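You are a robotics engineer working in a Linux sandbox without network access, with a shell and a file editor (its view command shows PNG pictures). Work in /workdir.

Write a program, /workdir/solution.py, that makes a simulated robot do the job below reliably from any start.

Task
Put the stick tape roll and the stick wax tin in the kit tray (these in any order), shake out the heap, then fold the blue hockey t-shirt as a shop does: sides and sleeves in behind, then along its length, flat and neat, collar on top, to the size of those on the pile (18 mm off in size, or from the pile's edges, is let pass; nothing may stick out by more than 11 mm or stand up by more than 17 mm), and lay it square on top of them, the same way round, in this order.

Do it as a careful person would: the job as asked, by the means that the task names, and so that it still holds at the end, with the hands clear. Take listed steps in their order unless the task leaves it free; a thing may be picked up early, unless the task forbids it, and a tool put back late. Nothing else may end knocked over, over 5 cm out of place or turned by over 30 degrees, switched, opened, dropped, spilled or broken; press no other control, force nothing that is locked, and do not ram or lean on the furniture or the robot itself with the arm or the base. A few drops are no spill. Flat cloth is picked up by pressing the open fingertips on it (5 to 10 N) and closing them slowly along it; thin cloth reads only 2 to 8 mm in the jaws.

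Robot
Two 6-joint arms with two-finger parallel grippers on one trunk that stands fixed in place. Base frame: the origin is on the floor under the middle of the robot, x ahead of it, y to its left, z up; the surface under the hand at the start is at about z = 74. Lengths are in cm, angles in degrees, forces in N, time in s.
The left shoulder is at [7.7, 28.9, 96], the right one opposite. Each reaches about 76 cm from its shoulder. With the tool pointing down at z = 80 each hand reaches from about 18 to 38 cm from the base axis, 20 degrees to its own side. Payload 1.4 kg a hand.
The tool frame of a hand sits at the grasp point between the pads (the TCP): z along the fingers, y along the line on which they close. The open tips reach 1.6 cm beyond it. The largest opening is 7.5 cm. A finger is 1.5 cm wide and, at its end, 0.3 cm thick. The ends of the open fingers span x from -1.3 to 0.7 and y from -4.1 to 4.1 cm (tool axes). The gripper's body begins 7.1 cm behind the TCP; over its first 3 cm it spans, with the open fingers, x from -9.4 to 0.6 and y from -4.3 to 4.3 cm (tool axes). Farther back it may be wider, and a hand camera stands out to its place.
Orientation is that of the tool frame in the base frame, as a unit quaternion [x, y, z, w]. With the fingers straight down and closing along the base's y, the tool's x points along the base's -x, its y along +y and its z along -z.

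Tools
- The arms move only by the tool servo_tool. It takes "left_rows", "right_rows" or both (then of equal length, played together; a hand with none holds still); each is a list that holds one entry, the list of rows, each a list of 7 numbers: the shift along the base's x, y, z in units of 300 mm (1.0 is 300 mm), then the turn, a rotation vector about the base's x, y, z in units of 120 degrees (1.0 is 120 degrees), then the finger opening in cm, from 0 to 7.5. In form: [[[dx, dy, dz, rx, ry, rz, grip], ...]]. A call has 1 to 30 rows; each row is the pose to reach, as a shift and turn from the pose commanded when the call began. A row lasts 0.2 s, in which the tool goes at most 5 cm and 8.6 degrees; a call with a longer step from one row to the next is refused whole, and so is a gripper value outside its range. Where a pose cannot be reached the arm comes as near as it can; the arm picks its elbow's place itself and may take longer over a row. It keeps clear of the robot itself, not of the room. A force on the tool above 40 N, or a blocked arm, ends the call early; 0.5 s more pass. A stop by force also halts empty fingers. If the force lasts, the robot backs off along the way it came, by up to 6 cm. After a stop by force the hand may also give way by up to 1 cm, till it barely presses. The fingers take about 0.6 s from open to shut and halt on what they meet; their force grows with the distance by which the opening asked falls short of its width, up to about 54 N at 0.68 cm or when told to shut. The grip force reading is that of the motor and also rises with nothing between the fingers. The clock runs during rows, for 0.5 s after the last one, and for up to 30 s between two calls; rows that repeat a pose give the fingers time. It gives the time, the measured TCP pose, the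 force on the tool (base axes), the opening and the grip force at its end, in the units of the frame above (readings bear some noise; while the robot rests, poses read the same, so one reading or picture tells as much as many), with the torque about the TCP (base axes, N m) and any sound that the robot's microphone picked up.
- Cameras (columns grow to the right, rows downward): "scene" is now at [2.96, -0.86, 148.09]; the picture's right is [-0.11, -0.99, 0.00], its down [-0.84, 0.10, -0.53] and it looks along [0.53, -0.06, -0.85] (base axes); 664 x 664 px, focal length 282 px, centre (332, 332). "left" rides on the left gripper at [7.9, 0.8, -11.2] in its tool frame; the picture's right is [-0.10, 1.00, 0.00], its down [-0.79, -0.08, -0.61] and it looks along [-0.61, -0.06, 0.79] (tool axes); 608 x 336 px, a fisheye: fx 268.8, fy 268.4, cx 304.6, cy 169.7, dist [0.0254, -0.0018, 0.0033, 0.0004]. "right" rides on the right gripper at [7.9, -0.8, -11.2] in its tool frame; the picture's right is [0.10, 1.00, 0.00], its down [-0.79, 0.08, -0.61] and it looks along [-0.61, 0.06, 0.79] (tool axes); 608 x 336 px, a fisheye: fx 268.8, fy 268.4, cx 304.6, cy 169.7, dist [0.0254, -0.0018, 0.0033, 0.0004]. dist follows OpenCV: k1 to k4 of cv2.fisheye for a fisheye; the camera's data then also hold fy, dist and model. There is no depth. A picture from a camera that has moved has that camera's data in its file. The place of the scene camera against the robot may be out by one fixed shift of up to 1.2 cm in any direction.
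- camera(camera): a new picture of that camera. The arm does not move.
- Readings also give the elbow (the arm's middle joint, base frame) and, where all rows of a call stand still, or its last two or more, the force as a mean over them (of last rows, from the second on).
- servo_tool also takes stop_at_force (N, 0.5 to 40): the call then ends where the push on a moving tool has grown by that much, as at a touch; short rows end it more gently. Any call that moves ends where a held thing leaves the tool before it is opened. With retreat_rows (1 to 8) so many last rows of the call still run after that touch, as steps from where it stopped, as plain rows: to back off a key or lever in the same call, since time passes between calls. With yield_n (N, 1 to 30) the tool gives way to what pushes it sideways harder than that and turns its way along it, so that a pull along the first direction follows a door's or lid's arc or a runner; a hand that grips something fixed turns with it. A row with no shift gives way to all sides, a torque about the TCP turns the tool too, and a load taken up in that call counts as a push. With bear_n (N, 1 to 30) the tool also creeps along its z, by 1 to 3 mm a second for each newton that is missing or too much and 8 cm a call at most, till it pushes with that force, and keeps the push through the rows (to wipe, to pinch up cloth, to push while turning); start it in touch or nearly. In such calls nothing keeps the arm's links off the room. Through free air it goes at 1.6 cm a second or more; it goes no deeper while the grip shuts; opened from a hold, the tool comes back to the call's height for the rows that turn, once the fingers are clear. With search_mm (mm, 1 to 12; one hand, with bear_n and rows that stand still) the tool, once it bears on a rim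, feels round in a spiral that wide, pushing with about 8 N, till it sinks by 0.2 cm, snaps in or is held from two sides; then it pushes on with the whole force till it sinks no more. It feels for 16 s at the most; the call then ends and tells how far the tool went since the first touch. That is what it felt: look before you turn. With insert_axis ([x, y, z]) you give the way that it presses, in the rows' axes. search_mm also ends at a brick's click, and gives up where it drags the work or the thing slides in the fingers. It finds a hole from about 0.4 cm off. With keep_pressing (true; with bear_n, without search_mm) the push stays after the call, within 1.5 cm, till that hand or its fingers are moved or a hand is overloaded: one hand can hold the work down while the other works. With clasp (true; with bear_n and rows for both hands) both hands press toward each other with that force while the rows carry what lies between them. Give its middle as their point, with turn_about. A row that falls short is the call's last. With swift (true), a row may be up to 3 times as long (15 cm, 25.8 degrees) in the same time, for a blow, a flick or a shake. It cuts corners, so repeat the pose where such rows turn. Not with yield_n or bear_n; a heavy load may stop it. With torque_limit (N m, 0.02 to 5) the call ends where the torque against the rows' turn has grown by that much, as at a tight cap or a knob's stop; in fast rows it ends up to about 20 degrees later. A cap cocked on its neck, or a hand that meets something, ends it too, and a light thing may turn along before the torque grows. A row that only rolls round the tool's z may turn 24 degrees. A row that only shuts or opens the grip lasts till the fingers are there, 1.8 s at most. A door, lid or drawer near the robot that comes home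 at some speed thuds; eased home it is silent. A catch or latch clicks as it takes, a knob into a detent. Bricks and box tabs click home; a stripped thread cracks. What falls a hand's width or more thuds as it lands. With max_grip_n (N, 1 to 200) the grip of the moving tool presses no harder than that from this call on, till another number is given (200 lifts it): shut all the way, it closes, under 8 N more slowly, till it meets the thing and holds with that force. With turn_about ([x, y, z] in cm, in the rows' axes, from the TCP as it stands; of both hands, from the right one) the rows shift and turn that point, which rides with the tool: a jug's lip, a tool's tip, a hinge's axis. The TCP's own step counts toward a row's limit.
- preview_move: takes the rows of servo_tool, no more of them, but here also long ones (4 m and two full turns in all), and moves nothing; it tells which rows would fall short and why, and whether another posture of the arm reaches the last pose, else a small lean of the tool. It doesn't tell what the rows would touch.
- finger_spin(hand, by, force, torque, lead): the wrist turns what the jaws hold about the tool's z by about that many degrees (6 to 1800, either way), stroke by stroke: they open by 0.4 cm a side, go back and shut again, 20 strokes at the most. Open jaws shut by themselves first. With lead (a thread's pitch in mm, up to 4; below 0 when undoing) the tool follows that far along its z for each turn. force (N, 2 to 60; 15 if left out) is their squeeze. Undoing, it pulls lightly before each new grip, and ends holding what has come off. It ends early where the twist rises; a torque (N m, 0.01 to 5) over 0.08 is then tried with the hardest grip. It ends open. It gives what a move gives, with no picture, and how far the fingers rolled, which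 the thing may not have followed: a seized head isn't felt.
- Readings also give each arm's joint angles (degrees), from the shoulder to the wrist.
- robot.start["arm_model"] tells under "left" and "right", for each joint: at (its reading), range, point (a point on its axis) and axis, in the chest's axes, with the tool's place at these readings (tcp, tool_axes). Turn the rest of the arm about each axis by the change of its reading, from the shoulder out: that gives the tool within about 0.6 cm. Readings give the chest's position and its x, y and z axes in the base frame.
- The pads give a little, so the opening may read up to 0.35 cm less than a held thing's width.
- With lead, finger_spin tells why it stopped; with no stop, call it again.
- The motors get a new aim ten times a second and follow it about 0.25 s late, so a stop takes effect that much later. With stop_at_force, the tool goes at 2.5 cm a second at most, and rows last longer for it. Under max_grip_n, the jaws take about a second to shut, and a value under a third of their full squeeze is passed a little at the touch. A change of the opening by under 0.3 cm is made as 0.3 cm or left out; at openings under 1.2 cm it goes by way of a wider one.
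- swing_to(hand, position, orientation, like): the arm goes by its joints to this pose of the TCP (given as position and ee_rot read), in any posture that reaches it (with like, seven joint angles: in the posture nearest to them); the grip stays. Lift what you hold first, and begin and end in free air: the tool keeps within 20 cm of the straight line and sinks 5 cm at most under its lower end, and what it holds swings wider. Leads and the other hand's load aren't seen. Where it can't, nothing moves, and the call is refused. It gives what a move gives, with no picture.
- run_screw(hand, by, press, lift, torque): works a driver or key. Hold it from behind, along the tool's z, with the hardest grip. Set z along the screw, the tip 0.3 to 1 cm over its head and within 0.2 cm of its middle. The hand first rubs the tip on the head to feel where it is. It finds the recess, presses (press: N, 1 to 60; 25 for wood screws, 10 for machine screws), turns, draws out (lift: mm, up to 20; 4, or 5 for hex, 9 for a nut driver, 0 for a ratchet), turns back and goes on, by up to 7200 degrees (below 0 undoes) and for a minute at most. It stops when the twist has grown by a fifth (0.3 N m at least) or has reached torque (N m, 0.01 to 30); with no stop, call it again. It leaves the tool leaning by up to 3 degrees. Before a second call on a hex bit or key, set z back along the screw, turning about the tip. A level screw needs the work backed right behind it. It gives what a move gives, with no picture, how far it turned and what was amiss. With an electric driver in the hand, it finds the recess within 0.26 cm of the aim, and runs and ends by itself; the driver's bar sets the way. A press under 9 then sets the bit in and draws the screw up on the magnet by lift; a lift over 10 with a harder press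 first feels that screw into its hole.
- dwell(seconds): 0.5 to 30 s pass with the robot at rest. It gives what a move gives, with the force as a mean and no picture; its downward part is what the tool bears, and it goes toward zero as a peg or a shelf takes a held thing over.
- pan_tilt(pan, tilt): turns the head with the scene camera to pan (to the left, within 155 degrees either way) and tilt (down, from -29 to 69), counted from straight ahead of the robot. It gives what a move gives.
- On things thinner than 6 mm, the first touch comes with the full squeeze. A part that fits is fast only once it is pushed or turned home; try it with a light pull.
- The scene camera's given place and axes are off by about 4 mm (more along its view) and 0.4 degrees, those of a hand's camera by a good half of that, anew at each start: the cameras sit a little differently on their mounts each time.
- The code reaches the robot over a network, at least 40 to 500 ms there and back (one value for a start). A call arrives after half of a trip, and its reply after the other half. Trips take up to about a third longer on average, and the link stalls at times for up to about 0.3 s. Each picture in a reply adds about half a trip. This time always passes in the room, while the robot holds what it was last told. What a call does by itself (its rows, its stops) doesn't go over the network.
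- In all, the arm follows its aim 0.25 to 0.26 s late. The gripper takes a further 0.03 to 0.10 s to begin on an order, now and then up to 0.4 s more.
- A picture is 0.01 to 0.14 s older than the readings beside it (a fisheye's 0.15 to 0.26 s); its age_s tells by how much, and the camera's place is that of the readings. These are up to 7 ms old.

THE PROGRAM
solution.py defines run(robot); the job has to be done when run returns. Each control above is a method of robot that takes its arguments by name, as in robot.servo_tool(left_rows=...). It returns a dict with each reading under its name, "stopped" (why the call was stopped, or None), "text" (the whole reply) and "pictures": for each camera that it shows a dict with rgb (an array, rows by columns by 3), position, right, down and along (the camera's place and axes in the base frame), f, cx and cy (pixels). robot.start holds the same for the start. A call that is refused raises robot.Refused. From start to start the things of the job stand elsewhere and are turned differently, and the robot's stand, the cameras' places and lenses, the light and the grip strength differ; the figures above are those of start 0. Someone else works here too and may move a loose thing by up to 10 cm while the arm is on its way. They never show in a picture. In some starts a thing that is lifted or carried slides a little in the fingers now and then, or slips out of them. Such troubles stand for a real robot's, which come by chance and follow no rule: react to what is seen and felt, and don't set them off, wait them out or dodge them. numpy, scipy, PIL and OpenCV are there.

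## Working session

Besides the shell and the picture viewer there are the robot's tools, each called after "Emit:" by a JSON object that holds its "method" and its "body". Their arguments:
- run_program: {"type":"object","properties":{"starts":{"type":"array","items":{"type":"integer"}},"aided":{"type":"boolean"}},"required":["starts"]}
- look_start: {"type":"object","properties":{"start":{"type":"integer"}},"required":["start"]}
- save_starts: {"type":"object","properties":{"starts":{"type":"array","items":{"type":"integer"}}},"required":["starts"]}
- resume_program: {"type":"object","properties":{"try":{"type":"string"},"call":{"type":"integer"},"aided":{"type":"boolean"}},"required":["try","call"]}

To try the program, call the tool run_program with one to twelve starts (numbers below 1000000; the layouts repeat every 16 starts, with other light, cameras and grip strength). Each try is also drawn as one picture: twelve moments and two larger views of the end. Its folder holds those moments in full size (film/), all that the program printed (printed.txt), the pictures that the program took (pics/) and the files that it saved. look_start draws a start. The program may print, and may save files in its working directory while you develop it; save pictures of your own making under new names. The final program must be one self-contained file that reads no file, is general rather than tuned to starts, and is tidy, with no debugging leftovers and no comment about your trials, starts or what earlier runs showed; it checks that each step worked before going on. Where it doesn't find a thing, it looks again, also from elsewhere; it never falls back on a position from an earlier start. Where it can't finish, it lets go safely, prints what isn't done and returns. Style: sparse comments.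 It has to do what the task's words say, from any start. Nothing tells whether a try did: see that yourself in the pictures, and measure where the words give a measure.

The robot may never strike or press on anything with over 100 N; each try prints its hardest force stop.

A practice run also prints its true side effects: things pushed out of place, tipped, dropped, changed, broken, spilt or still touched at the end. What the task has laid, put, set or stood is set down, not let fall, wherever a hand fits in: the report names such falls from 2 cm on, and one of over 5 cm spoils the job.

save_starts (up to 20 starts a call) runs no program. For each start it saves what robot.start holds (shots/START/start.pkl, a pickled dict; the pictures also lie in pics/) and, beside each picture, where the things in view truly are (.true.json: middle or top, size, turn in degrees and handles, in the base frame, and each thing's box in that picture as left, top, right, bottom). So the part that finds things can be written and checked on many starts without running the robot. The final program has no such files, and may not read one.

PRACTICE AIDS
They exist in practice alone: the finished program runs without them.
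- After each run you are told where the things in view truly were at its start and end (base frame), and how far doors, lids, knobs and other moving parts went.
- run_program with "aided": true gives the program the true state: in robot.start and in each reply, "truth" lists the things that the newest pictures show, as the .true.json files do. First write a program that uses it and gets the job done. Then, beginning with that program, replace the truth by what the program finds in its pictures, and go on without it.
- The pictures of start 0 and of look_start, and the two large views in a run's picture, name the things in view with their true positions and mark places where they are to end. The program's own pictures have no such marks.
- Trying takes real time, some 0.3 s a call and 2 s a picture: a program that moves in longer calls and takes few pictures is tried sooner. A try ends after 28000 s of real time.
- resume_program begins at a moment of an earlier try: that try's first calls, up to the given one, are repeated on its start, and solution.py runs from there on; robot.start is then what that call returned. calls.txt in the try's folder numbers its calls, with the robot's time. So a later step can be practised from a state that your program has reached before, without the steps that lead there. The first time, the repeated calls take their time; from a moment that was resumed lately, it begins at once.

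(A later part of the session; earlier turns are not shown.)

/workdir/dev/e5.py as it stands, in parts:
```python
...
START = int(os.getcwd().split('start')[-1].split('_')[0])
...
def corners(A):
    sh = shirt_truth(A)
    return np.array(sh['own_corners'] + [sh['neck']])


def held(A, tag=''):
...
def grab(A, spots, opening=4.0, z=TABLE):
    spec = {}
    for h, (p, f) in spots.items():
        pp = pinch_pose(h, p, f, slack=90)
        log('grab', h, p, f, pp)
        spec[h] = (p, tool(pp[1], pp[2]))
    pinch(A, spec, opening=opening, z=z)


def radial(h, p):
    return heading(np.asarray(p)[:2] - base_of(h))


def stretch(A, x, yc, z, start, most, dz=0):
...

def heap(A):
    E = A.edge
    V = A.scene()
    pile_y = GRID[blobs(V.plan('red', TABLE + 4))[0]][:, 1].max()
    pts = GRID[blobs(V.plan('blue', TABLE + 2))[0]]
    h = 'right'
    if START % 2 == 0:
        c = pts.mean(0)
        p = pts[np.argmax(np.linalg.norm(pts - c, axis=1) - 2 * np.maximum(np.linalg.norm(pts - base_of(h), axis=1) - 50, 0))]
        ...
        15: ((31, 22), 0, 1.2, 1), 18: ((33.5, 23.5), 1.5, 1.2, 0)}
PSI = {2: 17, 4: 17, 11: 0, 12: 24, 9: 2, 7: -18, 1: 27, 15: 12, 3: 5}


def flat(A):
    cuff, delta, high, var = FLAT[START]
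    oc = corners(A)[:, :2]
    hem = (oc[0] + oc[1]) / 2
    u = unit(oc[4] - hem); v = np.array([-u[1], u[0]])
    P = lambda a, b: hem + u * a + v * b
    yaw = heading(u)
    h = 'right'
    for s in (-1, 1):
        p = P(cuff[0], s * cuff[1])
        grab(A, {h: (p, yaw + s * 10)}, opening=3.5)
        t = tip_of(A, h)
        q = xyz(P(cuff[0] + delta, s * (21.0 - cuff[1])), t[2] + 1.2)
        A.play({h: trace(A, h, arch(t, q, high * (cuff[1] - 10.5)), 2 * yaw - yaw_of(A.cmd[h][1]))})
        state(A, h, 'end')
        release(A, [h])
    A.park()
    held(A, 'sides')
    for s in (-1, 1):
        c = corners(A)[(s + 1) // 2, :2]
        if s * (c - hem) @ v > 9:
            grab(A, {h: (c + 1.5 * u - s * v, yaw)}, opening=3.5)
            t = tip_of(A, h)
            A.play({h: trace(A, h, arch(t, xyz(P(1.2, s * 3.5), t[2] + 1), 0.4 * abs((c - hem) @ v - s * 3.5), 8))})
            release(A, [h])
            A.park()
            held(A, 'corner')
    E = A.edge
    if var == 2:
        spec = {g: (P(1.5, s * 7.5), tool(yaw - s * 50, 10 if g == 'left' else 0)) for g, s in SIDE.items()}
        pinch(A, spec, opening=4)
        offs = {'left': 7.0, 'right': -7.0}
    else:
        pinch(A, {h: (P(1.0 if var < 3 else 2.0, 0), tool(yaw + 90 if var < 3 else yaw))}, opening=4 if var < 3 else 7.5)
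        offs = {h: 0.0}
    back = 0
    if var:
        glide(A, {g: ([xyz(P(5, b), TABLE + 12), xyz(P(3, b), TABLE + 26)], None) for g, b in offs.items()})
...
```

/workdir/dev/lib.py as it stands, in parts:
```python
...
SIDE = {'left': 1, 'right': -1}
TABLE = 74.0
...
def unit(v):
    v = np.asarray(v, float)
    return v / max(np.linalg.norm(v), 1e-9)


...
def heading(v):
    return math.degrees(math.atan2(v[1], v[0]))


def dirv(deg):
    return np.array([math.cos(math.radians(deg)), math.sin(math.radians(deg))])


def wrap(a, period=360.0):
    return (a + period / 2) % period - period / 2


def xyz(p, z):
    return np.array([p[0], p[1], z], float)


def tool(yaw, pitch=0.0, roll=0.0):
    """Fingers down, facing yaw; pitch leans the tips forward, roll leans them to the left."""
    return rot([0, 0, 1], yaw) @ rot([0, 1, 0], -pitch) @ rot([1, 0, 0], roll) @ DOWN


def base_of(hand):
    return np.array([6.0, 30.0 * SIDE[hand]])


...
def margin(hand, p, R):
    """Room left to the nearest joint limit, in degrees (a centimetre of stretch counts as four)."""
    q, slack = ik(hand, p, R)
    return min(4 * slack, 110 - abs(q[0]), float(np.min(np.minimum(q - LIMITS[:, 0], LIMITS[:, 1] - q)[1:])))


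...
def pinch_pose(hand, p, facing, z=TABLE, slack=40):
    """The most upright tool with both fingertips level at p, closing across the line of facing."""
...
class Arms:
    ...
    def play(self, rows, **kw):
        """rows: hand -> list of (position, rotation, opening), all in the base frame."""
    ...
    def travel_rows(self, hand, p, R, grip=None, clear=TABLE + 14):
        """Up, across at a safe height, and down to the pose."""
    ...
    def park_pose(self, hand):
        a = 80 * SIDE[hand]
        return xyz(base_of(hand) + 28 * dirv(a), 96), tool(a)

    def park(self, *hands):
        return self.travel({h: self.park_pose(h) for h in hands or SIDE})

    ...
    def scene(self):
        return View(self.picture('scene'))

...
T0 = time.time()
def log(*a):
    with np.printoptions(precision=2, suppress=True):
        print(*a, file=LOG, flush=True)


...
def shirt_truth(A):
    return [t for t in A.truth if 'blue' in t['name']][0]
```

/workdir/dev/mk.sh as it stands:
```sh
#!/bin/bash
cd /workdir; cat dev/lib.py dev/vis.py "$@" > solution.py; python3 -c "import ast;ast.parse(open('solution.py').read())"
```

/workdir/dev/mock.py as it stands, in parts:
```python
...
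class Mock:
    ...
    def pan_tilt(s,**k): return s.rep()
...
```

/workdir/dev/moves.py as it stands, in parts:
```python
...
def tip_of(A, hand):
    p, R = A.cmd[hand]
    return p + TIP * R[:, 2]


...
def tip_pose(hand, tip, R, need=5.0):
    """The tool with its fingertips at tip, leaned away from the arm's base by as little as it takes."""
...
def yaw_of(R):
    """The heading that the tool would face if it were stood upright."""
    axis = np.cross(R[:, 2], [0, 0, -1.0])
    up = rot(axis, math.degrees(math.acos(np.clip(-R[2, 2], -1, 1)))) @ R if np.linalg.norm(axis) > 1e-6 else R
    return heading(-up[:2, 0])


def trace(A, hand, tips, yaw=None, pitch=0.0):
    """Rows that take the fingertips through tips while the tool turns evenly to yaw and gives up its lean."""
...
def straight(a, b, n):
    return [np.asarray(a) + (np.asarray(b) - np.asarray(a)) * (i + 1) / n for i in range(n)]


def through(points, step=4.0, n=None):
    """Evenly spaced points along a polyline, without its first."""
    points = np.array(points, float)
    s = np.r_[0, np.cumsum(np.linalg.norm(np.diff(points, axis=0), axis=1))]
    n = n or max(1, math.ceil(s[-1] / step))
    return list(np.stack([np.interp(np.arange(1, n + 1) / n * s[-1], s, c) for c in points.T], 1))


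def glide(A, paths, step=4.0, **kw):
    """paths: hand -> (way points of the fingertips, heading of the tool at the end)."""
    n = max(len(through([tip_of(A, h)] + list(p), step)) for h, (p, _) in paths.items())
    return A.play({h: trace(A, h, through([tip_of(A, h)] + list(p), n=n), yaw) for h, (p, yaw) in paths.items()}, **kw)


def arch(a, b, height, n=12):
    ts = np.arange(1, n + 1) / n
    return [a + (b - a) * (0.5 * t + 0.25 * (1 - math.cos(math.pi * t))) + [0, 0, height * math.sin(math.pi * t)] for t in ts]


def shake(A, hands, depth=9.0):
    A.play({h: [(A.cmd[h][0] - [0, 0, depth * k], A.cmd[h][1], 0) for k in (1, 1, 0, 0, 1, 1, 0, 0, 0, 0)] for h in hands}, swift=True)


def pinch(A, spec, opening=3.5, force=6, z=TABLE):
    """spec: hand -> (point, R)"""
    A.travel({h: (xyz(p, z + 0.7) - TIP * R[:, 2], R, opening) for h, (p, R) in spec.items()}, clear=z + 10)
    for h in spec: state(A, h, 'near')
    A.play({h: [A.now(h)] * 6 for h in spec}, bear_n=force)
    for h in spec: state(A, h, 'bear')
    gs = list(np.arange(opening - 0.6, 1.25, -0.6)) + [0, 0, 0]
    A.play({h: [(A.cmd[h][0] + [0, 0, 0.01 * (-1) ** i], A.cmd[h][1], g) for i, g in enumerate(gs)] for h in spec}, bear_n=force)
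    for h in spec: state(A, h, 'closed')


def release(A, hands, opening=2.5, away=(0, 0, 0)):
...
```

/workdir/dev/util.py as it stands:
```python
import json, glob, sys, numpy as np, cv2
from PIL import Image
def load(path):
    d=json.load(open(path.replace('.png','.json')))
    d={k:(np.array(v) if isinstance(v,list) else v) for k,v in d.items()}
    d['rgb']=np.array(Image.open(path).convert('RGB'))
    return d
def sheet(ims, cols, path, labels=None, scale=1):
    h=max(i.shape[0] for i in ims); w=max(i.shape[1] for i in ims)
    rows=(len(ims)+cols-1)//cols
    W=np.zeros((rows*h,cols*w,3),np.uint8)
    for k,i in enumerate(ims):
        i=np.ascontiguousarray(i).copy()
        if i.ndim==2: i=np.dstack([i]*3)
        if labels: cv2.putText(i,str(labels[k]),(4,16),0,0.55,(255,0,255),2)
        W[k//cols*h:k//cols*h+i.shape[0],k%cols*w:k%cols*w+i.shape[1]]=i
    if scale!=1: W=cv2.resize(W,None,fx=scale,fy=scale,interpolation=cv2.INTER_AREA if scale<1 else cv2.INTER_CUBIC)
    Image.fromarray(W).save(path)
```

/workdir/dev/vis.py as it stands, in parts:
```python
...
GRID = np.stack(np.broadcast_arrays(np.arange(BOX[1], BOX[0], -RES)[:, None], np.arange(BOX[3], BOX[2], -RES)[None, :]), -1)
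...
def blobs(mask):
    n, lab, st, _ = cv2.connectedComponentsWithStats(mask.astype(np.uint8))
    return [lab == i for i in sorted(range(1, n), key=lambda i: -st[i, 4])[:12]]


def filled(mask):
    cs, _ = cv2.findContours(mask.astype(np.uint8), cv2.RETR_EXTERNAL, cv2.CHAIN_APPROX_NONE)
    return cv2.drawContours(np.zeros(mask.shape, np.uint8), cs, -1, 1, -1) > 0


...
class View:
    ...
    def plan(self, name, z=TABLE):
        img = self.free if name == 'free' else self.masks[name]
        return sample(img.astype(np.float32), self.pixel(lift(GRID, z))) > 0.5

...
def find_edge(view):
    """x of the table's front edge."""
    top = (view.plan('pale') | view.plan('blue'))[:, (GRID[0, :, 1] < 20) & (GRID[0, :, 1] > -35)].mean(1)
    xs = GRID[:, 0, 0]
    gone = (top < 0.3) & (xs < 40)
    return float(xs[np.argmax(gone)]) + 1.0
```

```bash
cd /workdir; python3 - <<'E'
s=open('dev/moves.py').read()
s=s.replace("+ [0, 0, 0]\n    A.play","+ [0, 0]\n    A.play")
open('dev/moves.py','w').write(s)
e=open('dev/e5.py').read()
open('dev/common.py','w').write(e[:e.index('def heap(A)')].rstrip()+'''


PSI = {2: 17, 4: 17, 11: 0, 12: 24, 9: 2, 7: -18, 1: 27, 15: 12, 3: 5}
PILE = {1: (45.4, -72.9), 2: (44.4, -66.2), 3: (50.2, -67.1), 4: (43.6, -63.6), 11: (40.8, -61), 12: (48.1, -62.2), 15: (38.1, -81.1)}


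class Frame:
    def __init__(self, origin, yaw):
        self.o, self.yaw, self.u, self.v = np.array(origin, float), yaw, dirv(yaw), dirv(yaw + 90)

    def __call__(self, a, b, z=None):
        p = self.o + a * self.u + b * self.v
        return p if z is None else xyz(p, z)

    def local(self, p):
        d = np.asarray(p)[..., :2] - self.o
        return np.stack([d @ self.u, d @ self.v], -1)


def blue_points(A, V, z=TABLE + 0.6):
    return GRID[filled(blobs(V.plan('blue', z))[0])] + A.off


def oblong(pts, yaw):
    """Frame at the middle of the near end, length, and widths along it."""
    for _ in range(3):
        F = Frame(pts.mean(0), yaw)
        a, b = F.local(pts).T
        lo, hi = np.percentile(a, [1, 99])
        at = lo + (hi - lo) * np.linspace(0.12, 0.88, 9)
        sides = np.array([[b[np.abs(a - t) < 0.6].min(), b[np.abs(a - t) < 0.6].max()] for t in at])
        slope, mid = np.polyfit(at, sides.mean(1), 1)
        yaw += math.degrees(math.atan(slope))
    w = sides[:, 1] - sides[:, 0]
    ends = np.array([[a[np.abs(b - mid - t) < 0.6].min(), a[np.abs(b - mid - t) < 0.6].max()] for t in np.linspace(-0.35, 0.35, 7) * w.min()])
    lo, hi = np.median(ends, 0)
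    log('  oblong', F(lo, mid), round(yaw, 1), 'L', round(hi - lo, 1), 'w', w.round(1))
    return Frame(F(lo, mid), yaw), hi - lo, w
''')
E
cat > dev/e6.py <<'E'


def fold_sides(A):
    oc = corners(A)[:, :2]
    hem = (oc[0] + oc[1]) / 2
    F = Frame(hem, heading(oc[4] - hem))
    h = 'right'
    for s in (-1, 1):
        grab(A, {h: (F(33, s * 23), F.yaw + s * 10)}, opening=3.5)
        t = tip_of(A, h)
        A.play({h: trace(A, h, arch(t, F(36, s * (22.0 - 23), t[2] + 1.2), 8.5), 2 * F.yaw - yaw_of(A.cmd[h][1]))})
        release(A, [h])
    for s in (-1, 1):
        held(A, 'sides')
        c = corners(A)[(s + 1) // 2, :2]
        if s * F.local(c)[1] > 7:
            grab(A, {h: (c + 1.5 * F.u - s * 0.8 * F.v, F.yaw)}, opening=3.5)
            t = tip_of(A, h)
            A.play({h: trace(A, h, arch(t, F(1.2, s * 4.0, t[2] + 1), 0.35 * abs(F.local(c)[1] - s * 4), 8))})
            release(A, [h])
    A.park()
    return oblong(blue_points(A, held(A, 'strip')), F.yaw)


def dubins_tow(T0, th0, T1, th1, r=12.0, step=2.5):
    """Right turn, straight, right turn for the trailing point; yields point and heading."""
    c0, c1 = T0 + r * dirv(th0 - 90), T1 + r * dirv(th1 - 90)
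    mid = heading(c1 - c0)
    out = []
    if th0 < mid:
        c0 = T0 + r * dirv(th0 + 90)
        d = np.linalg.norm(c1 - c0)
        mid = heading(c1 - c0) + math.degrees(math.asin(min(1, 2 * r / d)))
        out += [(c0 + r * dirv(a - 90), a) for a in np.linspace(th0, mid, int(abs(th0 - mid) / 7) + 2)]
    else:
        out += [(c0 + r * dirv(a + 90), a) for a in np.linspace(th0, mid, int(abs(th0 - mid) / 7) + 2)]
    a, b = out[-1][0], c1 + r * dirv(mid + 90)
    out += [(p, mid) for p in straight(a, b, int(np.linalg.norm(b - a) / step) + 1)]
    if abs(mid - th1) > 1:
        out += [(c1 + r * dirv(a + 90), a) for a in np.linspace(mid, th1, int(abs(th1 - mid) / 7) + 2)][1:]
    return out[1:]


def tow(A, yaw, edge_first):
    """yaw: where the collar points now, unwrapped so that the turn to the pile's is clockwise"""
    F, L, w = oblong(blue_points(A, held(A, 'packet'), TABLE + 1.2), yaw)
    W = np.median(w)
    centre = F(L / 2, 0)
    arm = np.array([0, -W / 2 + 1.0]) if edge_first else np.array([-L / 2 + 1.4, -W / 2 + 1.4])
    d = np.linalg.norm(arm)
    ell = d + 77 / d
    psi, pc = PSI[START % 16], np.array(PILE[START % 16])
    th0, th1 = F.yaw + heading(arm), psi + heading(arm)
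    pin = centre + d * dirv(th0)
    h = 'right'
    f = th0 + (90 if edge_first else 0)
    f = min((f, f + 180), key=lambda f: abs(wrap(f - radial(h, pin) - (30 if th0 - th1 > 90 else 0))))
    pitch = next(p for p in range(0, 40, 5) if margin(h, xyz(pin, 77), tool(f, p)) > 3 or p == 35)
    log('tow', pin, th0, th1, f, pitch)
    pinch(A, {h: (pin, tool(f, pitch))}, opening=5.5)
    path = dubins_tow(pin - ell * dirv(th0), th0, pc + (d - ell) * dirv(th1), th1)
    P = Frame(pc, psi)
    rows = []
    for T, th in path:
        p = T + ell * dirv(th)
        gap = np.linalg.norm(np.maximum(np.abs(P.local(p)) - [12.5, 11], 0))
        z = TABLE + 1.5 + (7.5 if edge_first else 5.0) * np.clip((14 - gap) / 9, 0, 1)
        rows.append((*tip_pose(h, xyz(p, z), tool(f + th - th0), 3), 0))
    for k, part in enumerate(np.array_split(np.arange(len(rows)), 4)):
        A.play({h: [rows[i] for i in part]})
        held(A, 'tow')
    glide(A, {h: ([xyz(p, TABLE + 5)], None)}, step=1.5)
    release(A, [h], 3.0)
    A.park()
    oblong(blue_points(A, held(A, 'end'), TABLE + 5), psi)


def length_a(A, F, L, w, low):
    E = A.edge
    spec = {h: (F(12, s * (w[2] / 2 - 1.2)), tool(F.yaw, 0)) for h, s in SIDE.items()}
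    spec['left'] = (spec['left'][0], tool(F.yaw - 15, pinch_pose('left', spec['left'][0], F.yaw - 15, slack=0)[2]))
    pinch(A, spec, opening=4)
    G = Frame([59 - L, -9], 0)
    rel = {h: F.local(tip_of(A, h)) for h in SIDE}
    glide(A, {h: ([G(*rel[h], TABLE + 1)], yaw_of(A.cmd[h][1]) - F.yaw) for h in SIDE}, step=2.5)
    release(A, list(SIDE))
    A.park()
    V = held(A, 'moved')
    pts = blue_points(A, V)
    F, L2, w = oblong(pts[pts[:, 0] > E + 2], 0)
    F = Frame(F(L2 - L, 0), F.yaw)
    grab(A, {h: (F(L - 2.0, s * (w[-1] / 2 - 1.3)), F.yaw) for h, s in SIDE.items()}, opening=4.5)
    b = {h: F.local(tip_of(A, h))[1] for h in SIDE}
    fwd = E + 1 - F.o[0]
    glide(A, {h: ([F(L - 2 + fwd * 0.5, b[h], TABLE + 6), F(L - 2 + fwd - 5, b[h], TABLE + 12)], None) for h in SIDE}, step=2.5)
    held(A, 'ahead')
    hem = F.local(corners(A)[:2].mean(0))[0]
    if low:
        way = [(hem + L - 16, 11), (hem + 22, 9), (hem + 8, 6), (hem + 1.8, 2.5)]
    else:
        way = [(hem + L / 2 + (L / 2 - 2) * math.cos(a), 2.5 + 19 * math.sin(a)) for a in np.radians(np.arange(45, 181, 15))]
    glide(A, {h: ([F(a, b[h], TABLE + z) for a, z in way], F.yaw) for h in SIDE}, step=3.5)
    release(A, list(SIDE))
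    A.park()
    return F.yaw + 180


def length_b(A, F, L, w, page):
    spec = {}
    for h, s in SIDE.items():
        p = F(1.4, s * (w[0] / 2 - 1.5))
        pp = pinch_pose(h, p, F.yaw - 15 * (s > 0), slack=0)
        spec[h] = (p, tool(pp[1], pp[2]))
    pinch(A, spec, opening=4.5)
    b = {h: F.local(tip_of(A, h))[1] for h in SIDE}
    left = np.clip(-9 - F.o[1], 0, 12) * 1.3
    glide(A, {h: ([F(2, b[h] + left * 0.6, TABLE + 8), F(0, b[h] + left, TABLE + 18)], None) for h in SIDE}, step=2.5)
    held(A, 'lifted')
    neck = corners(A)[4, :2]
    yaw = heading(neck - (tip_of(A, 'left') + tip_of(A, 'right'))[:2] / 2)
    F = Frame(neck - 48.4 * dirv(yaw), yaw)
    log('lifted', neck, yaw)
    way = [(24 + 22.3 * math.cos(a), 3 + 18 * math.sin(a)) for a in np.radians(np.arange(110, -1, -10))]
    glide(A, {h: ([F(a, b[h], TABLE + z) for a, z in way], F.yaw) for h in SIDE}, step=3.5)
    release(A, list(SIDE))
    A.park()
    F, L, w = oblong(blue_points(A, held(A, 'folded'), TABLE + 1.2), yaw)
    W = np.median(w)
    if page:
        spots = {'left': (1.4, -W / 2 + 1.4), 'right': (L - 1.8, -W / 2 + 1.4)}
        grab(A, {'left': (F(*spots['left']), F.yaw - 45), 'right': (F(*spots['right']), F.yaw + 20)}, opening=5.5)
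        a = {h: F.local(tip_of(A, h))[0] for h in SIDE}
        way = [(-W / 2 + 3, 10), (-W / 2, 18), (-W / 2 - 7, W + 1), (-W / 2 - 2, W - 6), (W / 2 - 8, 6), (W / 2 - 3, 2)]
        glide(A, {h: ([F(a[h] - 3 * min(i, 2), bb, TABLE + z) for i, (bb, z) in enumerate(way)], None) for h in SIDE}, step=3)
        release(A, list(SIDE))
        A.park()
        return F.yaw
    grab(A, {h: (F(1.4, s * (W / 2 - 1.4)), F.yaw - 15 * (s > 0)) for h, s in SIDE.items()}, opening=5.5)
    b = {h: F.local(tip_of(A, h))[1] for h in SIDE}
    G = Frame([A.edge + 2, -10], 0)
    glide(A, {h: ([F(4, b[h], TABLE + 12), F(6, b[h], TABLE + L + 2), G(0, b[h], TABLE + L + 2), G(20, b[h], TABLE + 6), G(28, b[h], TABLE + 2)], None) for h in SIDE}, step=3)
    release(A, list(SIDE))
    A.park()
    return 180


def side_hold(A):
    oc = corners(A)[:, :2]
    hem = (oc[0] + oc[1]) / 2
    F = Frame(hem, heading(oc[4] - hem))
    grab(A, {'left': (F(1.3, 17), F.yaw - 45), 'right': (F(36.3, 25.3), F.yaw + 20)})
    glide(A, {'left': ([np.array([34, 0, 100])], -45), 'right': ([np.array([50, -28, 105])], 0)})
    yc = -18
    L = stretch(A, 54, yc, 127, 30, 44, dz=7)
    held(A, 'side')
    F1 = 29
    yl, yr = yc + L / 2, yc - L / 2
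    glide(A, {'left': ([np.array([66, yl, 121])], None), 'right': ([np.array([70, yr, 129])], None)})
    glide(A, {'left': ([np.array([F1 + 4, yl, 85]), np.array([F1 - 4, yl, 79])], -30),
              'right': ([np.array([F1 + 2, yr, 92]), np.array([F1 - 7, yr, 86])], 0)})
    held(A, 'laid')
    yl = yl + 0.3
    glide(A, {'left': ([np.array([F1, yl, 80.5]), np.array([F1 + 4, yl, 79]), np.array([F1 + 6.5, yl, 75.5])], -30),
              'right': ([np.array([F1, yr, 87]), np.array([F1 + 9, yr, 83]), np.array([F1 + 14.5, yr, 76])], 0)}, step=2.5)
    release(A, list(SIDE))
    A.park()
    held(A, 'near fold')
    oc = corners(A)[:, :2]
    grab(A, {'left': (oc[0] + [-1.3, -1.3], -45), 'right': (oc[3] + [-3.3, 3.5], 0)})
    rows = {}
    for h in SIDE:
        t = tip_of(A, h)
        d = 6.3 if h == 'left' else 13.7
        rows[h] = trace(A, h, arch(t, t + [-2 * d, 0, 1.2], 0.7 * d))
    A.play(rows)
    release(A, list(SIDE))
    A.park()
    oblong(blue_points(A, held(A, 'strip')), -90)


def heap(A):
    E = A.edge
    V = A.scene()
    pile_y = GRID[blobs(V.plan('red', TABLE + 4))[0]][:, 1].max()
    pts = GRID[blobs(V.plan('blue', TABLE + 2))[0]]
    h = 'left' if START == 13 else 'right'
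    c = pts.mean(0)
    p = pts[np.argmax(np.linalg.norm(pts - c, axis=1) - 2 * np.maximum(np.linalg.norm(pts - base_of(h), axis=1) - 52, 0))]
    d = unit(p - c)
    grab(A, {h: (p - 2.5 * d, heading(d))}, opening=5, z=TABLE + 1)
    for it in range(2):
        s = SIDE[h]
        o = 'left' if h == 'right' else 'right'
        top = np.array([E + 11, -s * 20.0 - 4, 134])
        t = tip_of(A, h)
        A.play({h: trace(A, h, through([t, xyz(0.5 * (t + top), 112), top]), radial(h, top)), o: A.travel_rows(o, *A.park_pose(o))})
        shake(A, [h])
        end = np.array([E + 10, s * 34.0 - 4, 88])
        glide(A, {h: ([xyz(0.25 * top + 0.75 * end, 95), end], radial(h, end))})
        V = held(A, 'streak')
        pts = GRID[blobs(V.plan('blue', TABLE + 0.5))[0]]
        pts = pts[(pts[:, 0] > E) & (s * (pts[:, 1] - end[1]) < -8)]
        tail = pts[np.argmax(np.linalg.norm(pts - end[:2], axis=1))]
        d = unit(tail - pts[np.linalg.norm(pts - tail, axis=1) < 5].mean(0))
        log('tail', tail, d)
        grab(A, {o: (tail - 1.8 * d, heading(-d))}, opening=4)
        if it < 1:
            A.play({h: [(*A.cmd[h], 5.0)]})
            h = o
    yc = float(np.clip(pile_y + 25, -22, -16))
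    L = stretch(A, 52, yc, 118, 44, 64)
    held(A, 'both')
    glide(A, {h: ([np.array([68, yc + s * L / 2, 112]), np.array([E + 8, yc + s * L / 2, 81]), np.array([E + 3, yc + s * L / 2, 76])], 0) for h, s in SIDE.items()})
    release(A, list(SIDE))
    A.park()
    held(A, 'diag')


def run(robot):
    A = Arms(robot)
    A.park()
    A.last = robot.pan_tilt(pan=-18, tilt=55)
    V = A.scene()
    A.edge = find_edge(V)
    A.off = np.zeros(2)
    try:
        if shirt_truth(A)['lies_open'] < 0.9:
            return heap(A)
        pts = blue_points(A, V, TABLE + 0.3)
        oc = corners(A)[:, :2]
        hem = (oc[0] + oc[1]) / 2
        A.off = hem + 25.3 * unit(oc[4] - hem) - pts.mean(0)
        log('off', A.off)
        if START % 16 == 1:
            return side_hold(A)
        F, L, w = fold_sides(A)
        if START in (2, 11):
            tow(A, length_a(A, F, L, w, START == 2), START == 11)
        else:
            tow(A, length_b(A, F, L, w, START == 18), START == 18)
    except Exception:
        import traceback
        log(traceback.format_exc())
E
python3 - <<'E'
import numpy as np
P=np.array([(0,18.25),(29.3,18.2),(28,21.8),(38.6,27.4),(45.2,14.8),(49.7,5.7),(48.4,0),(0,0)])
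x,y=P.T; c=x*np.roll(y,-1)-np.roll(x,-1)*y; print('centroid a',((x+np.roll(x,-1))*c).sum()/3/c.sum(), 'area', abs(c.sum()))
E
dev/mk.sh dev/moves.py dev/common.py dev/e6.py; python3 dev/mock.py 2 11 18 27 1 2>&1 | cut -c1-170 | awk 'NR%3==1 || /start|time/' | head -60; grep -A12 Traceback /tmp/mock/x_start{2,11,18,27,1}/log.txt | grep -v '\^' | head -40
```

```text
centroid a 24.82107961375479 area 1900.865
start 2
  time 70
start 11
  time 70
start 18
  time 78
start 27
  t=69 left row 0/1 margin -9.9 p [75.7 -5.5 77.1] q [-26. 104.  14. -23.  89.  -7.] dq 0.0
  t=70 left row 2/3 margin -4.4 p [75.7 -5.5 84.1] q [-26.  99.  14. -24.  89.  -7.] dq 2.0
  t=71 left row 2/30 margin -1.9 p [77.7 -1.1 88. ] q [-23.  96.  14. -24.  90.  -7.] dq 2.0
  t=71 left row 5/30 margin -0.2 p [79.8  5.8 88. ] q [-18.  96.  14. -23.  90.  -7.] dq 2.0
  t=106 right row 28/29 margin -22.8 p [71.  -6.4 76. ] q [ 19.  88.  14.  45.  99. -13.] dq 5.0
  t=112 right row 2/6 margin -22.8 p [71.  -6.4 76. ] q [ 19.  88.  14.  45.  99. -13.] dq 0.0
  t=112 right row 5/6 margin -22.8 p [71.  -6.4 76. ] q [ 19.  88.  14.  45.  99. -13.] dq 0.0
  t=114 right row 2/9 margin -22.8 p [71.  -6.4 76. ] q [ 19.  88.  14.  45.  99. -13.] dq 0.0
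  t=114 right row 5/9 margin -22.8 p [71.  -6.4 76. ] q [ 19.  88.  14.  45.  99. -13.] dq 0.0
  t=114 right row 8/9 margin -22.8 p [71.  -6.4 76. ] q [ 19.  88.  14.  45.  99. -13.] dq 0.0
  t=117 right row 2/14 margin -1.5 p [72.9 -8.1 76.3] q [ 18.  92.  14.  22.  92. -10.] dq 8.0
  t=117 right row 10/14 margin -9.5 p [ 83.5 -24.7  75.7] q [  3. 104.  14. -22.  91.  10.] dq 4.0
  t=117 right row 13/14 margin -13.7 p [ 84.5 -36.1  75.7] q [ -6. 104.  14. -22.  92.  22.] dq 4.0
  t=120 right row 2/13 margin -8.4 p [ 81.4 -47.1  75.7] q [-15. 105.  14. -21.  92.  35.] dq 4.0
  time 135
start 1
  time 39
/tmp/mock/x_start2/log.txt:Traceback (most recent call last):
/tmp/mock/x_start2/log.txt-  File "/workdir/solution.py", line 932, in run
/tmp/mock/x_start2/log.txt-    tow(A, length_a(A, F, L, w, START == 2), START == 11)
/tmp/mock/x_start2/log.txt-  File "/workdir/solution.py", line 786, in length_a
/tmp/mock/x_start2/log.txt-    grab(A, {h: (F(L - 2.0, s * (w[-1] / 2 - 1.3)), F.yaw) for h, s in SIDE.items()}, opening=4.5)
/tmp/mock/x_start2/log.txt-  File "/workdir/solution.py", line 639, in grab
/tmp/mock/x_start2/log.txt-    spec[h] = (p, tool(pp[1], pp[2]))
/tmp/mock/x_start2/log.txt-TypeError: 'NoneType' object is not subscriptable
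/tmp/mock/x_start2/log.txt-
--
/tmp/mock/x_start11/log.txt:Traceback (most recent call last):
/tmp/mock/x_start11/log.txt-  File "/workdir/solution.py", line 932, in run
/tmp/mock/x_start11/log.txt-    tow(A, length_a(A, F, L, w, START == 2), START == 11)
/tmp/mock/x_start11/log.txt-  File "/workdir/solution.py", line 786, in length_a
/tmp/mock/x_start11/log.txt-    grab(A, {h: (F(L - 2.0, s * (w[-1] / 2 - 1.3)), F.yaw) for h, s in SIDE.items()}, opening=4.5)
/tmp/mock/x_start11/log.txt-  File "/workdir/solution.py", line 639, in grab
/tmp/mock/x_start11/log.txt-    spec[h] = (p, tool(pp[1], pp[2]))
/tmp/mock/x_start11/log.txt-TypeError: 'NoneType' object is not subscriptable
/tmp/mock/x_start11/log.txt-
--
/tmp/mock/x_start18/log.txt:Traceback (most recent call last):
/tmp/mock/x_start18/log.txt-  File "/workdir/solution.py", line 934, in run
/tmp/mock/x_start18/log.txt-    tow(A, length_b(A, F, L, w, START == 18), START == 18)
/tmp/mock/x_start18/log.txt-  File "/workdir/solution.py", line 825, in length_b
/tmp/mock/x_start18/log.txt-    grab(A, {'left': (F(*spots['left']), F.yaw - 45), 'right': (F(*spots['right']), F.yaw + 20)}, opening=5.5)
/tmp/mock/x_start18/log.txt-  File "/workdir/solution.py", line 639, in grab
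/tmp/mock/x_start18/log.txt-    spec[h] = (p, tool(pp[1], pp[2]))
/tmp/mock/x_start18/log.txt-TypeError: 'NoneType' object is not subscriptable
/tmp/mock/x_start18/log.txt-
--
/tmp/mock/x_start1/log.txt:Traceback (most recent call last):
/tmp/mock/x_start1/log.txt-  File "/workdir/solution.py", line 929, in run
/tmp/mock/x_start1/log.txt-    return side_hold(A)
/tmp/mock/x_start1/log.txt-  File "/workdir/solution.py", line 863, in side_hold
/tmp/mock/x_start1/log.txt-    grab(A, {'left': (oc[0] + [-1.3, -1.3], -45), 'right': (oc[3] + [-3.3, 3.5], 0)})
/tmp/mock/x_start1/log.txt-  File "/workdir/solution.py", line 639, in grab
/tmp/mock/x_start1/log.txt-    spec[h] = (p, tool(pp[1], pp[2]))
/tmp/mock/x_start1/log.txt-TypeError: 'NoneType' object is not subscriptable
/tmp/mock/x_start1/log.txt-
```

```bash
cd /workdir; sed -i 's/hem + 25.3 \* unit/hem + 24.82 * unit/' dev/e6.py; sed -i 's/pp = pinch_pose(h, p, f, slack=90)/pp = pinch_pose(h, p, f, slack=90) or (99, radial(h, p), 40)/' dev/common.py; dev/mk.sh dev/moves.py dev/common.py dev/e6.py; python3 dev/mock.py 2 11 18 1 8 2>&1 | grep -E 'start|time'; grep -A12 Traceback /tmp/mock/x_start{2,11,18,8,1}/log.txt | grep -v '\^' | tail -12
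```

```text
start 2
  time 122
start 11
  time 128
start 18
  time 131
start 1
  time 76
start 8
  time 81
```

Emit:
{"method": "run_program", "body": {"starts": [2,11,18,27,1,8], "aided": true}}

```text
start 2: the program ran to its end; ended at 135 s after 65 calls; force stops 0; side effects: none; picture: runs/009_start2/film.png
truly, at the start (base frame, cm): stick tape roll middle [30.1, 26.8, 75.2], turned -71.0 degrees; tray top [46.3, 19.0, 74.4], turned -109.0 degrees; stick wax tin middle [28.3, 17.9, 75.2], turned 87.0 degrees; blue hockey t-shirt middle [48.8, -18.3, 74.2], its own corners (two of the hem, then the upper outer ends) [[22.8, -36.6, 74.2], [22.8, -0.1, 74.2], [61.4, 9.1, 74.3], [61.5, -45.7, 74.3]], the middle of its top edge [71.2, -18.3, 74.2], 100% lying open; kit tray middle [46.3, 19.0, 75.7], turned -109.0 degrees
truly, at the end (base frame, cm): stick tape roll middle [30.1, 26.8, 75.2], turned -71.0 degrees; tray top [46.3, 19.0, 74.4], turned -109.0 degrees; stick wax tin middle [28.3, 17.9, 75.2], turned 87.0 degrees; blue hockey t-shirt middle [26.4, -10.1, 75.5], its own corners (two of the hem, then the upper outer ends) [[18.6, -24.5, 74.2], [16.2, -3.2, 74.5], [27.9, -7.4, 74.8], [25.5, -13.4, 74.5]], the middle of its top edge [25.9, -8.6, 77.3], 26% lying open; folded red t-shirt middle [44.4, -66.2, 77.1], turned -73.0 degrees; folded grey t-shirt middle [44.2, -65.3, 75.0], turned -76.0 degrees

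start 11: the program ran to its end; ended at 155 s after 66 calls; force stops 0; side effects: none; picture: runs/009_start11/film.png
truly, at the start (base frame, cm): stick tape roll middle [37.1, 20.5, 75.2], turned 50.0 degrees; tray top [56.3, 17.5, 74.4], turned -108.0 degrees; stick wax tin middle [30.3, 7.7, 75.2], turned 60.0 degrees; blue hockey t-shirt middle [51.1, -21.8, 74.2], its own corners (two of the hem, then the upper outer ends) [[24.6, -39.3, 74.2], [25.7, -2.8, 74.3], [64.6, 5.2, 74.3], [62.9, -49.7, 74.3]], the middle of its top edge [73.5, -22.5, 74.2], 100% lying open
truly, at the end (base frame, cm): stick tape roll middle [37.1, 20.5, 75.2], turned 50.0 degrees; tray top [56.3, 17.5, 74.4], turned -108.0 degrees; stick wax tin middle [30.3, 7.7, 75.2], turned 60.0 degrees; blue hockey t-shirt middle [29.7, -12.0, 75.5], its own corners (two of the hem, then the upper outer ends) [[25.9, -16.9, 75.6], [27.3, -11.0, 75.1], [25.7, -0.6, 74.5], [22.0, -9.8, 72.7]], the middle of its top edge [27.5, -11.1, 76.4], 26% lying open; folded red t-shirt middle [40.8, -61.0, 77.1], turned -90.0 degrees; folded grey t-shirt middle [40.5, -60.8, 75.0], turned -93.0 degrees

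start 18: the program ran to its end; ended at 153 s after 67 calls; force stops 0; side effects: none; picture: runs/009_start18/film.png
truly, at the start (base frame, cm): stick tape roll middle [30.1, 26.8, 75.2], turned -71.0 degrees; tray top [46.3, 19.0, 74.4], turned -109.0 degrees; stick wax tin middle [28.3, 17.9, 75.2], turned 87.0 degrees; blue hockey t-shirt middle [48.8, -18.3, 74.2], its own corners (two of the hem, then the upper outer ends) [[22.9, -36.6, 74.2], [22.8, -0.1, 74.2], [61.4, 9.2, 74.3], [61.5, -45.7, 74.3]], the middle of its top edge [71.2, -18.3, 74.2], 100% lying open; kit tray middle [46.3, 19.0, 75.7], turned -109.0 degrees
truly, at the end (base frame, cm): stick tape roll middle [30.1, 26.8, 75.2], turned -71.0 degrees; tray top [46.3, 19.0, 74.4], turned -109.0 degrees; stick wax tin middle [28.3, 17.9, 75.2], turned 87.0 degrees; blue hockey t-shirt middle [42.8, -57.2, 77.3], its own corners (two of the hem, then the upper outer ends) [[44.4, -73.1, 78.3], [34.6, -66.7, 78.3], [39.2, -47.1, 76.5], [45.9, -45.5, 76.1]], the middle of its top edge [46.1, -37.9, 74.2], 42% lying open; folded red t-shirt middle [44.4, -67.0, 77.1], turned -72.0 degrees; folded grey t-shirt middle [44.3, -65.4, 75.0], turned -75.0 degrees

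start 27: the program ran to its end; ended at 160 s after 67 calls; force stops 0; side effects: none; picture: runs/009_start27/film.png
truly, at the start (base frame, cm): stick tape roll middle [37.1, 20.5, 75.2], turned 50.0 degrees; tray top [56.3, 17.5, 74.4], turned -108.0 degrees; stick wax tin middle [30.3, 7.7, 75.2], turned 60.0 degrees; blue hockey t-shirt middle [51.1, -21.8, 74.2], its own corners (two of the hem, then the upper outer ends) [[24.6, -39.3, 74.2], [25.7, -2.8, 74.3], [64.6, 5.2, 74.3], [62.9, -49.7, 74.3]], the middle of its top edge [73.5, -22.5, 74.2], 100% lying open; kit tray middle [56.3, 17.5, 75.7], turned -108.0 degrees
truly, at the end (base frame, cm): stick tape roll middle [37.1, 20.5, 75.2], turned 50.0 degrees; tray top [56.3, 17.5, 74.4], turned -108.0 degrees; stick wax tin middle [30.3, 7.7, 75.2], turned 60.0 degrees; blue hockey t-shirt middle [48.2, -12.6, 75.2], its own corners (two of the hem, then the upper outer ends) [[37.7, -26.0, 76.5], [41.5, -4.6, 74.1], [43.7, -13.9, 74.5], [42.3, -13.7, 74.5]], the middle of its top edge [36.9, -9.2, 74.9], 33% lying open; folded red t-shirt middle [40.8, -61.0, 77.1], turned -90.0 degrees; folded grey t-shirt middle [40.5, -60.8, 75.0], turned -93.0 degrees

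start 1: the program ran to its end; ended at 75 s after 29 calls; force stops 0; side effects: none; picture: runs/009_start1/film.png
truly, at the start (base frame, cm): stick tape roll middle [41.0, 16.4, 75.2], turned -103.0 degrees; tray top [61.0, 10.6, 74.4], turned -61.0 degrees; stick wax tin middle [39.8, 4.1, 75.2], turned -100.0 degrees; blue hockey t-shirt middle [52.4, -29.2, 74.2], its own corners (two of the hem, then the upper outer ends) [[26.3, -47.3, 74.2], [26.5, -10.8, 74.3], [65.2, -1.9, 74.3], [64.9, -56.7, 74.3]], the middle of its top edge [74.8, -29.4, 74.2], 100% lying open
truly, at the end (base frame, cm): stick tape roll middle [41.0, 16.4, 75.2], turned -103.0 degrees; tray top [61.0, 10.6, 74.4], turned -61.0 degrees; stick wax tin middle [39.8, 4.1, 75.2], turned -100.0 degrees; blue hockey t-shirt middle [52.4, -29.6, 74.2], its own corners (two of the hem, then the upper outer ends) [[26.5, -47.7, 74.2], [27.0, -11.2, 74.2], [64.3, -2.3, 74.1], [65.0, -56.9, 74.3]], the middle of its top edge [74.7, -29.4, 74.2], 100% lying open; folded red t-shirt middle [45.4, -72.9, 77.1], turned -63.0 degrees; folded grey t-shirt middle [45.1, -72.6, 75.0], turned -66.0 degrees

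start 8: the program ran to its end; ended at 97 s after 32 calls; force stops 0; side effects: none; picture: runs/009_start8/film.png
truly, at the start (base frame, cm): stick tape roll middle [44.0, 14.1, 75.2], turned -113.0 degrees; tray top [62.2, 12.6, 74.4], turned -129.0 degrees; stick wax tin middle [42.2, 5.3, 75.2], turned 72.0 degrees; blue hockey t-shirt middle [46.0, -17.9, 77.2], its own corners (two of the hem, then the upper outer ends) [[47.3, -24.1, 74.1], [45.8, -16.8, 74.1], [51.1, -7.0, 74.1], [54.0, -20.2, 74.1]], the middle of its top edge [54.4, -9.5, 74.3], 18% lying open
truly, at the end (base frame, cm): stick tape roll middle [44.0, 14.1, 75.2], turned -113.0 degrees; tray top [62.2, 12.6, 74.4], turned -129.0 degrees; stick wax tin middle [42.2, 5.3, 75.2], turned 72.0 degrees; blue hockey t-shirt middle [39.4, -23.3, 74.8], its own corners (two of the hem, then the upper outer ends) [[30.5, 7.0, 75.0], [55.8, -9.9, 74.2], [49.7, -45.2, 74.3], [52.0, -21.4, 74.8]], the middle of its top edge [32.8, -42.2, 74.2], 51% lying open
```

```bash
cd /workdir; cat > dev/lg.sh <<'E'
#!/bin/bash
# dev/lg.sh RUN pattern starts...
r=$1; pat=$2; shift; shift
for s in "$@"; do echo "== $s $(grep real= /workdir/runs/${r}_start$s/log.txt | tail -1 | grep -oE 't=[0-9.]+ real=[0-9]+')"; grep -E "$pat" /workdir/runs/${r}_start$s/log.txt | sed -E 's/pos \[.*\] cmd.*F/F/; s/ +/ /g; s/([0-9]\.[0-9]{2})[0-9]+/\1/g; s/out of reach, approached as far as the arm can//' | cut -c1-${W:-140}; done
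E
chmod +x dev/lg.sh; dev/lg.sh 009 '!|Error|oblong|TAUT|^tow|w 0.0 ' 2 11 18 27 1 8;  SKIP=3 FLOW=1 ONLY=scene RES=0.33 BOX="(12,85,-85,15)" python3 dev/show.py 6 runs/009_start{2,11,18,27}
```

```text
== 2 t=116.0 real=747
closed t=44.1 real=294 right F [-0.5, 0.4, 6.1] w 0.0 gf 27.1 
 oblong [ 22.38 -20.4 ] 4.7 L 46.9 w [24.8 22.5 19.3 18.9 18.9 18.8 18.9 19.2 19.4]
 oblong [21.36 -8.39] -6.4 L 38.0 w [20.7 19.2 18.6 19. 18.9 18.9 18.9 19.2 19.2]
 ! None [('right hand ', 'row 2 (row 2: the arm would meet the other arm; short by 1.2 cm and 0.0 degrees)')]
 ! None [('left hand ', 'row 1 (row 1: the arm would meet the other arm; short by 1.9 cm and 0.0 degrees)'), ('right hand out of reach, appr
 oblong [37.42 -9.8 ] 181.0 L 19.0 w [12.7 12.5 12.8 12.8 16.3 20.5 21. 23.5 23.8]
tow [35.91 -3.1 ] 40.70 -123.29 40.70 0
 ! None [('right hand ', 'row 2 (row 2: the arm would meet the other arm; short by 3.6 cm and 8.0 degrees)')]
closed t=116.0 real=747 right F [-0.3, -0.8, 0.5] w 0.0 gf 40.7 
 ! None [('right hand ', 'row 1 (row 1: the arm would meet the other arm; short by 4.4 cm and 8.0 degrees)')]
 HELD tow right w 0.0 slvR 9.5
 HELD tow right w 0.0 hemR 35.2
 HELD tow right w 0.0 hemR 51.2
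 HELD tow right w 0.0 hemR 54.0
 oblong [ 17.52 -12.08] 13.1 L 19.2 w [15.7 22.5 22.2 21.2 20.9 20.7 20.4 17.6 12.2]
== 11 t=129.9 real=904
 oblong [ 24.85 -19.8 ] -4.1 L 47.4 w [19.3 19.8 20.1 19.8 19.8 19.6 19.6 19.6 19.3]
 oblong [ 25.46 -10.1 ] -9.1 L 34.5 w [19.3 19.6 19.6 19.6 19.5 19.4 19.5 19.4 19.3]
 ! None [('left hand ', 'row 7 (row 7: the arm is stretched; short by 0.0 cm and 0.0 degrees)')]
 ! None [('left hand ', 'row 16 (row 16: the arm would meet the other arm; short by 1.7 cm and 2.0 degrees)'), ('right hand out of reach, ap
 ! None [('right hand ', 'row 3 (row 3: the arm would meet the other arm; short by 0.9 cm and 0.0 degrees)')]
 ! None [('right hand ', 'row 1 (row 1: the arm would meet the other arm; short by 2.0 cm and 0.0 degrees)')]
 oblong [ 41.62 -15.97] 164.9 L 22.2 w [10. 10.1 10.1 14.8 20.2 21. 21.7 20.4 19.5]
tow [33.15 -4.65] 74.94 -90.0 344.94 0
 ! None [('right hand ', 'row 1 (row 1: the arm would meet the other arm; short by 4.4 cm and 2.0 degrees)')]
closed t=129.9 real=904 right F [-0.3, 0.3, 0.5] w 0.0 gf 41.4 
 ! None [('right hand ', 'row 1 (row 1: the arm would meet the other arm; short by 3.5 cm and 3.0 degrees)')]
 HELD tow right w 0.0 hemR 9.2
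 ! None [('right hand ', 'row 16 (row 16: joint 6 at its end (1 is at the shoulder); short by 2.4 cm and 8.0 degrees)')]
 HELD tow right w 0.0 neck 34.3
 ! None [('right hand ', 'row 1 (row 1: joint 6 at its end (1 is at the shoulder); short by 2.4 cm and 7.0 degrees)')]
 HELD tow right w 0.0 neck 34.4
 ! None [('right hand ', 'row 1 (row 1: joint 6 at its end (1 is at the shoulder); short by 3.0 cm and 7.0 degrees)')]
 HELD tow right w 0.0 neck 34.2
 oblong [19.24 -9.58] -14.3 L 21.1 w [20.1 20.6 20.7 19.8 19.7 19.8 19.5 19.5 19.6]
== 18 t=137.4 real=926
closed t=42.4 real=299 right F [-0.1, 0.1, 6.9] w 0.0 gf 27.1 
 oblong [ 22.12 -20.59] 5.7 L 47.3 w [23.5 20.9 18.3 18.3 18.3 18.6 18.7 19.2 19.4]
closed t=82.1 real=547 left F [-0.1, 0.7, 7.6] w 0.0 gf 40.9 
 HELD lifted left w 0.0 hemR 23.0
 oblong [ 37.98 -19.73] 6.2 L 24.8 w [11. 18.8 20.5 21.8 22.3 21. 20.8 20.8 20.8]
 ! None [('left hand ', 'row 6 (row 6: the arm would meet the other arm; short by 1.7 cm and 2.0 degrees)')]
 ! None [('left hand ', 'row 5 (row 5: the arm is stretched; short by 0.0 cm and 0.0 degrees)')]
 ! None [('left hand ', 'row 3 (row 3: the arm would meet the other arm; short by 2.0 cm and 2.0 degrees)')]
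 oblong [ 37.43 -21.36] 9.9 L 27.0 w [12.1 18.2 19.7 20.6 20.8 21.1 21.6 20.5 18.8]
tow [ 52.33 -28.18] -80.09 -73.0 9.90 0
 oblong [ 40.61 -76.48] 86.3 L 41.0 w [19.5 22.8 19.8 17. 17.2 17.5 17.8 18.5 19. ]
== 27 t=141.2 real=1028
 oblong [ 24.45 -18.97] -5.3 L 47.7 w [18.9 19.6 20.3 20.4 20.3 20.4 20.1 20.1 20.1]
 ! None [('right hand ', 'row 8 (row 8: the arm would meet the other arm; short by 1.4 cm and 0.0 degrees)')]
 oblong [ 45.28 -13.66] -19.5 L 22.8 w [20.8 21.5 21.7 22.1 22.4 22.5 22.5 22.2 22. ]
 oblong [ 57.66 -10.47] 191.2 L 22.5 w [22.2 23.6 24.7 25.6 26.4 27.2 28. 26.8 25. ]
tow [54.07 0.46] 60.42 -130.78 60.42 25
closed t=141.2 real=1028 right F [-0.7, -2.1, 6.9] w 0.0 gf 43.3 
 HELD tow right w 0.0 slvL 32.1
 HELD tow right w 0.0 hemR 32.6
 HELD tow right w 0.0 hemR 31.0
 HELD tow right w 0.0 hemR 47.2
 oblong [ 34.08 -13.46] 6.4 L 23.2 w [23.6 25.6 26.4 25.6 24.6 23.7 22.8 21.9 20.7]
== 1 t=58.4 real=121
 ! None [('right hand ', 'row 22 (row 22: the arm would meet the other arm; short by 0.6 cm and 1.0 degrees)')]
closed t=14.6 real=20 left F [0.4, 0.0, 0.8] w 0.0 gf 45.2 
closed t=14.6 real=20 right F [-4.5, -1.4, 0.7] w 0.0 gf 45.7 
slack t=23.2 real=31 left F [-2.1, 1.3, -2.7] w 0.0 gf 45.4 
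slack t=23.2 real=31 right F [-0.3, 0.0, -0.3] w 0.0 gf 45.7 
taut t=26.9 real=37 left F [2.3, -0.9, 1.3] w 0.0 gf 45.0 
taut t=26.9 real=37 right F [1.1, -0.6, -0.1] w 0.0 gf 45.1 
TAUT 44.55 None
 HELD side left w 0.0 slvL 51.7
 HELD side right w 0.0 slvR 60.9
 HELD laid left w 0.0 hemL 15.5
 HELD laid right w 0.0 hemR 16.9
 ! None [('left hand ', 'row 14 (row 14: the arm is stretched; short by 3.4 cm and 3.0 degrees)')]
 ! None [('left hand ', 'row 2 (row 2: the arm is stretched; short by 0.0 cm and 0.0 degrees)')]
 ! None [('left hand ', 'row 3 (row 3: the arm is stretched; short by 0.0 cm and 0.0 degrees)')]
 oblong [ 49.77 -11.86] -90.1 L 35.8 w [43. 44.8 47. 47.7 47.3 48.5 46.7 45.3 43.3]
== 8 t=84.2 real=752
 ! stopped in row 9 (right hand): the force on the tool changed by as much as was asked; the commanded pose now lies on the row's line, as f
TAUT 53.13 stopped in row 9 (right hand): the force on the tool changed by as much as was asked; the commanded pose now lies on the row's li
```

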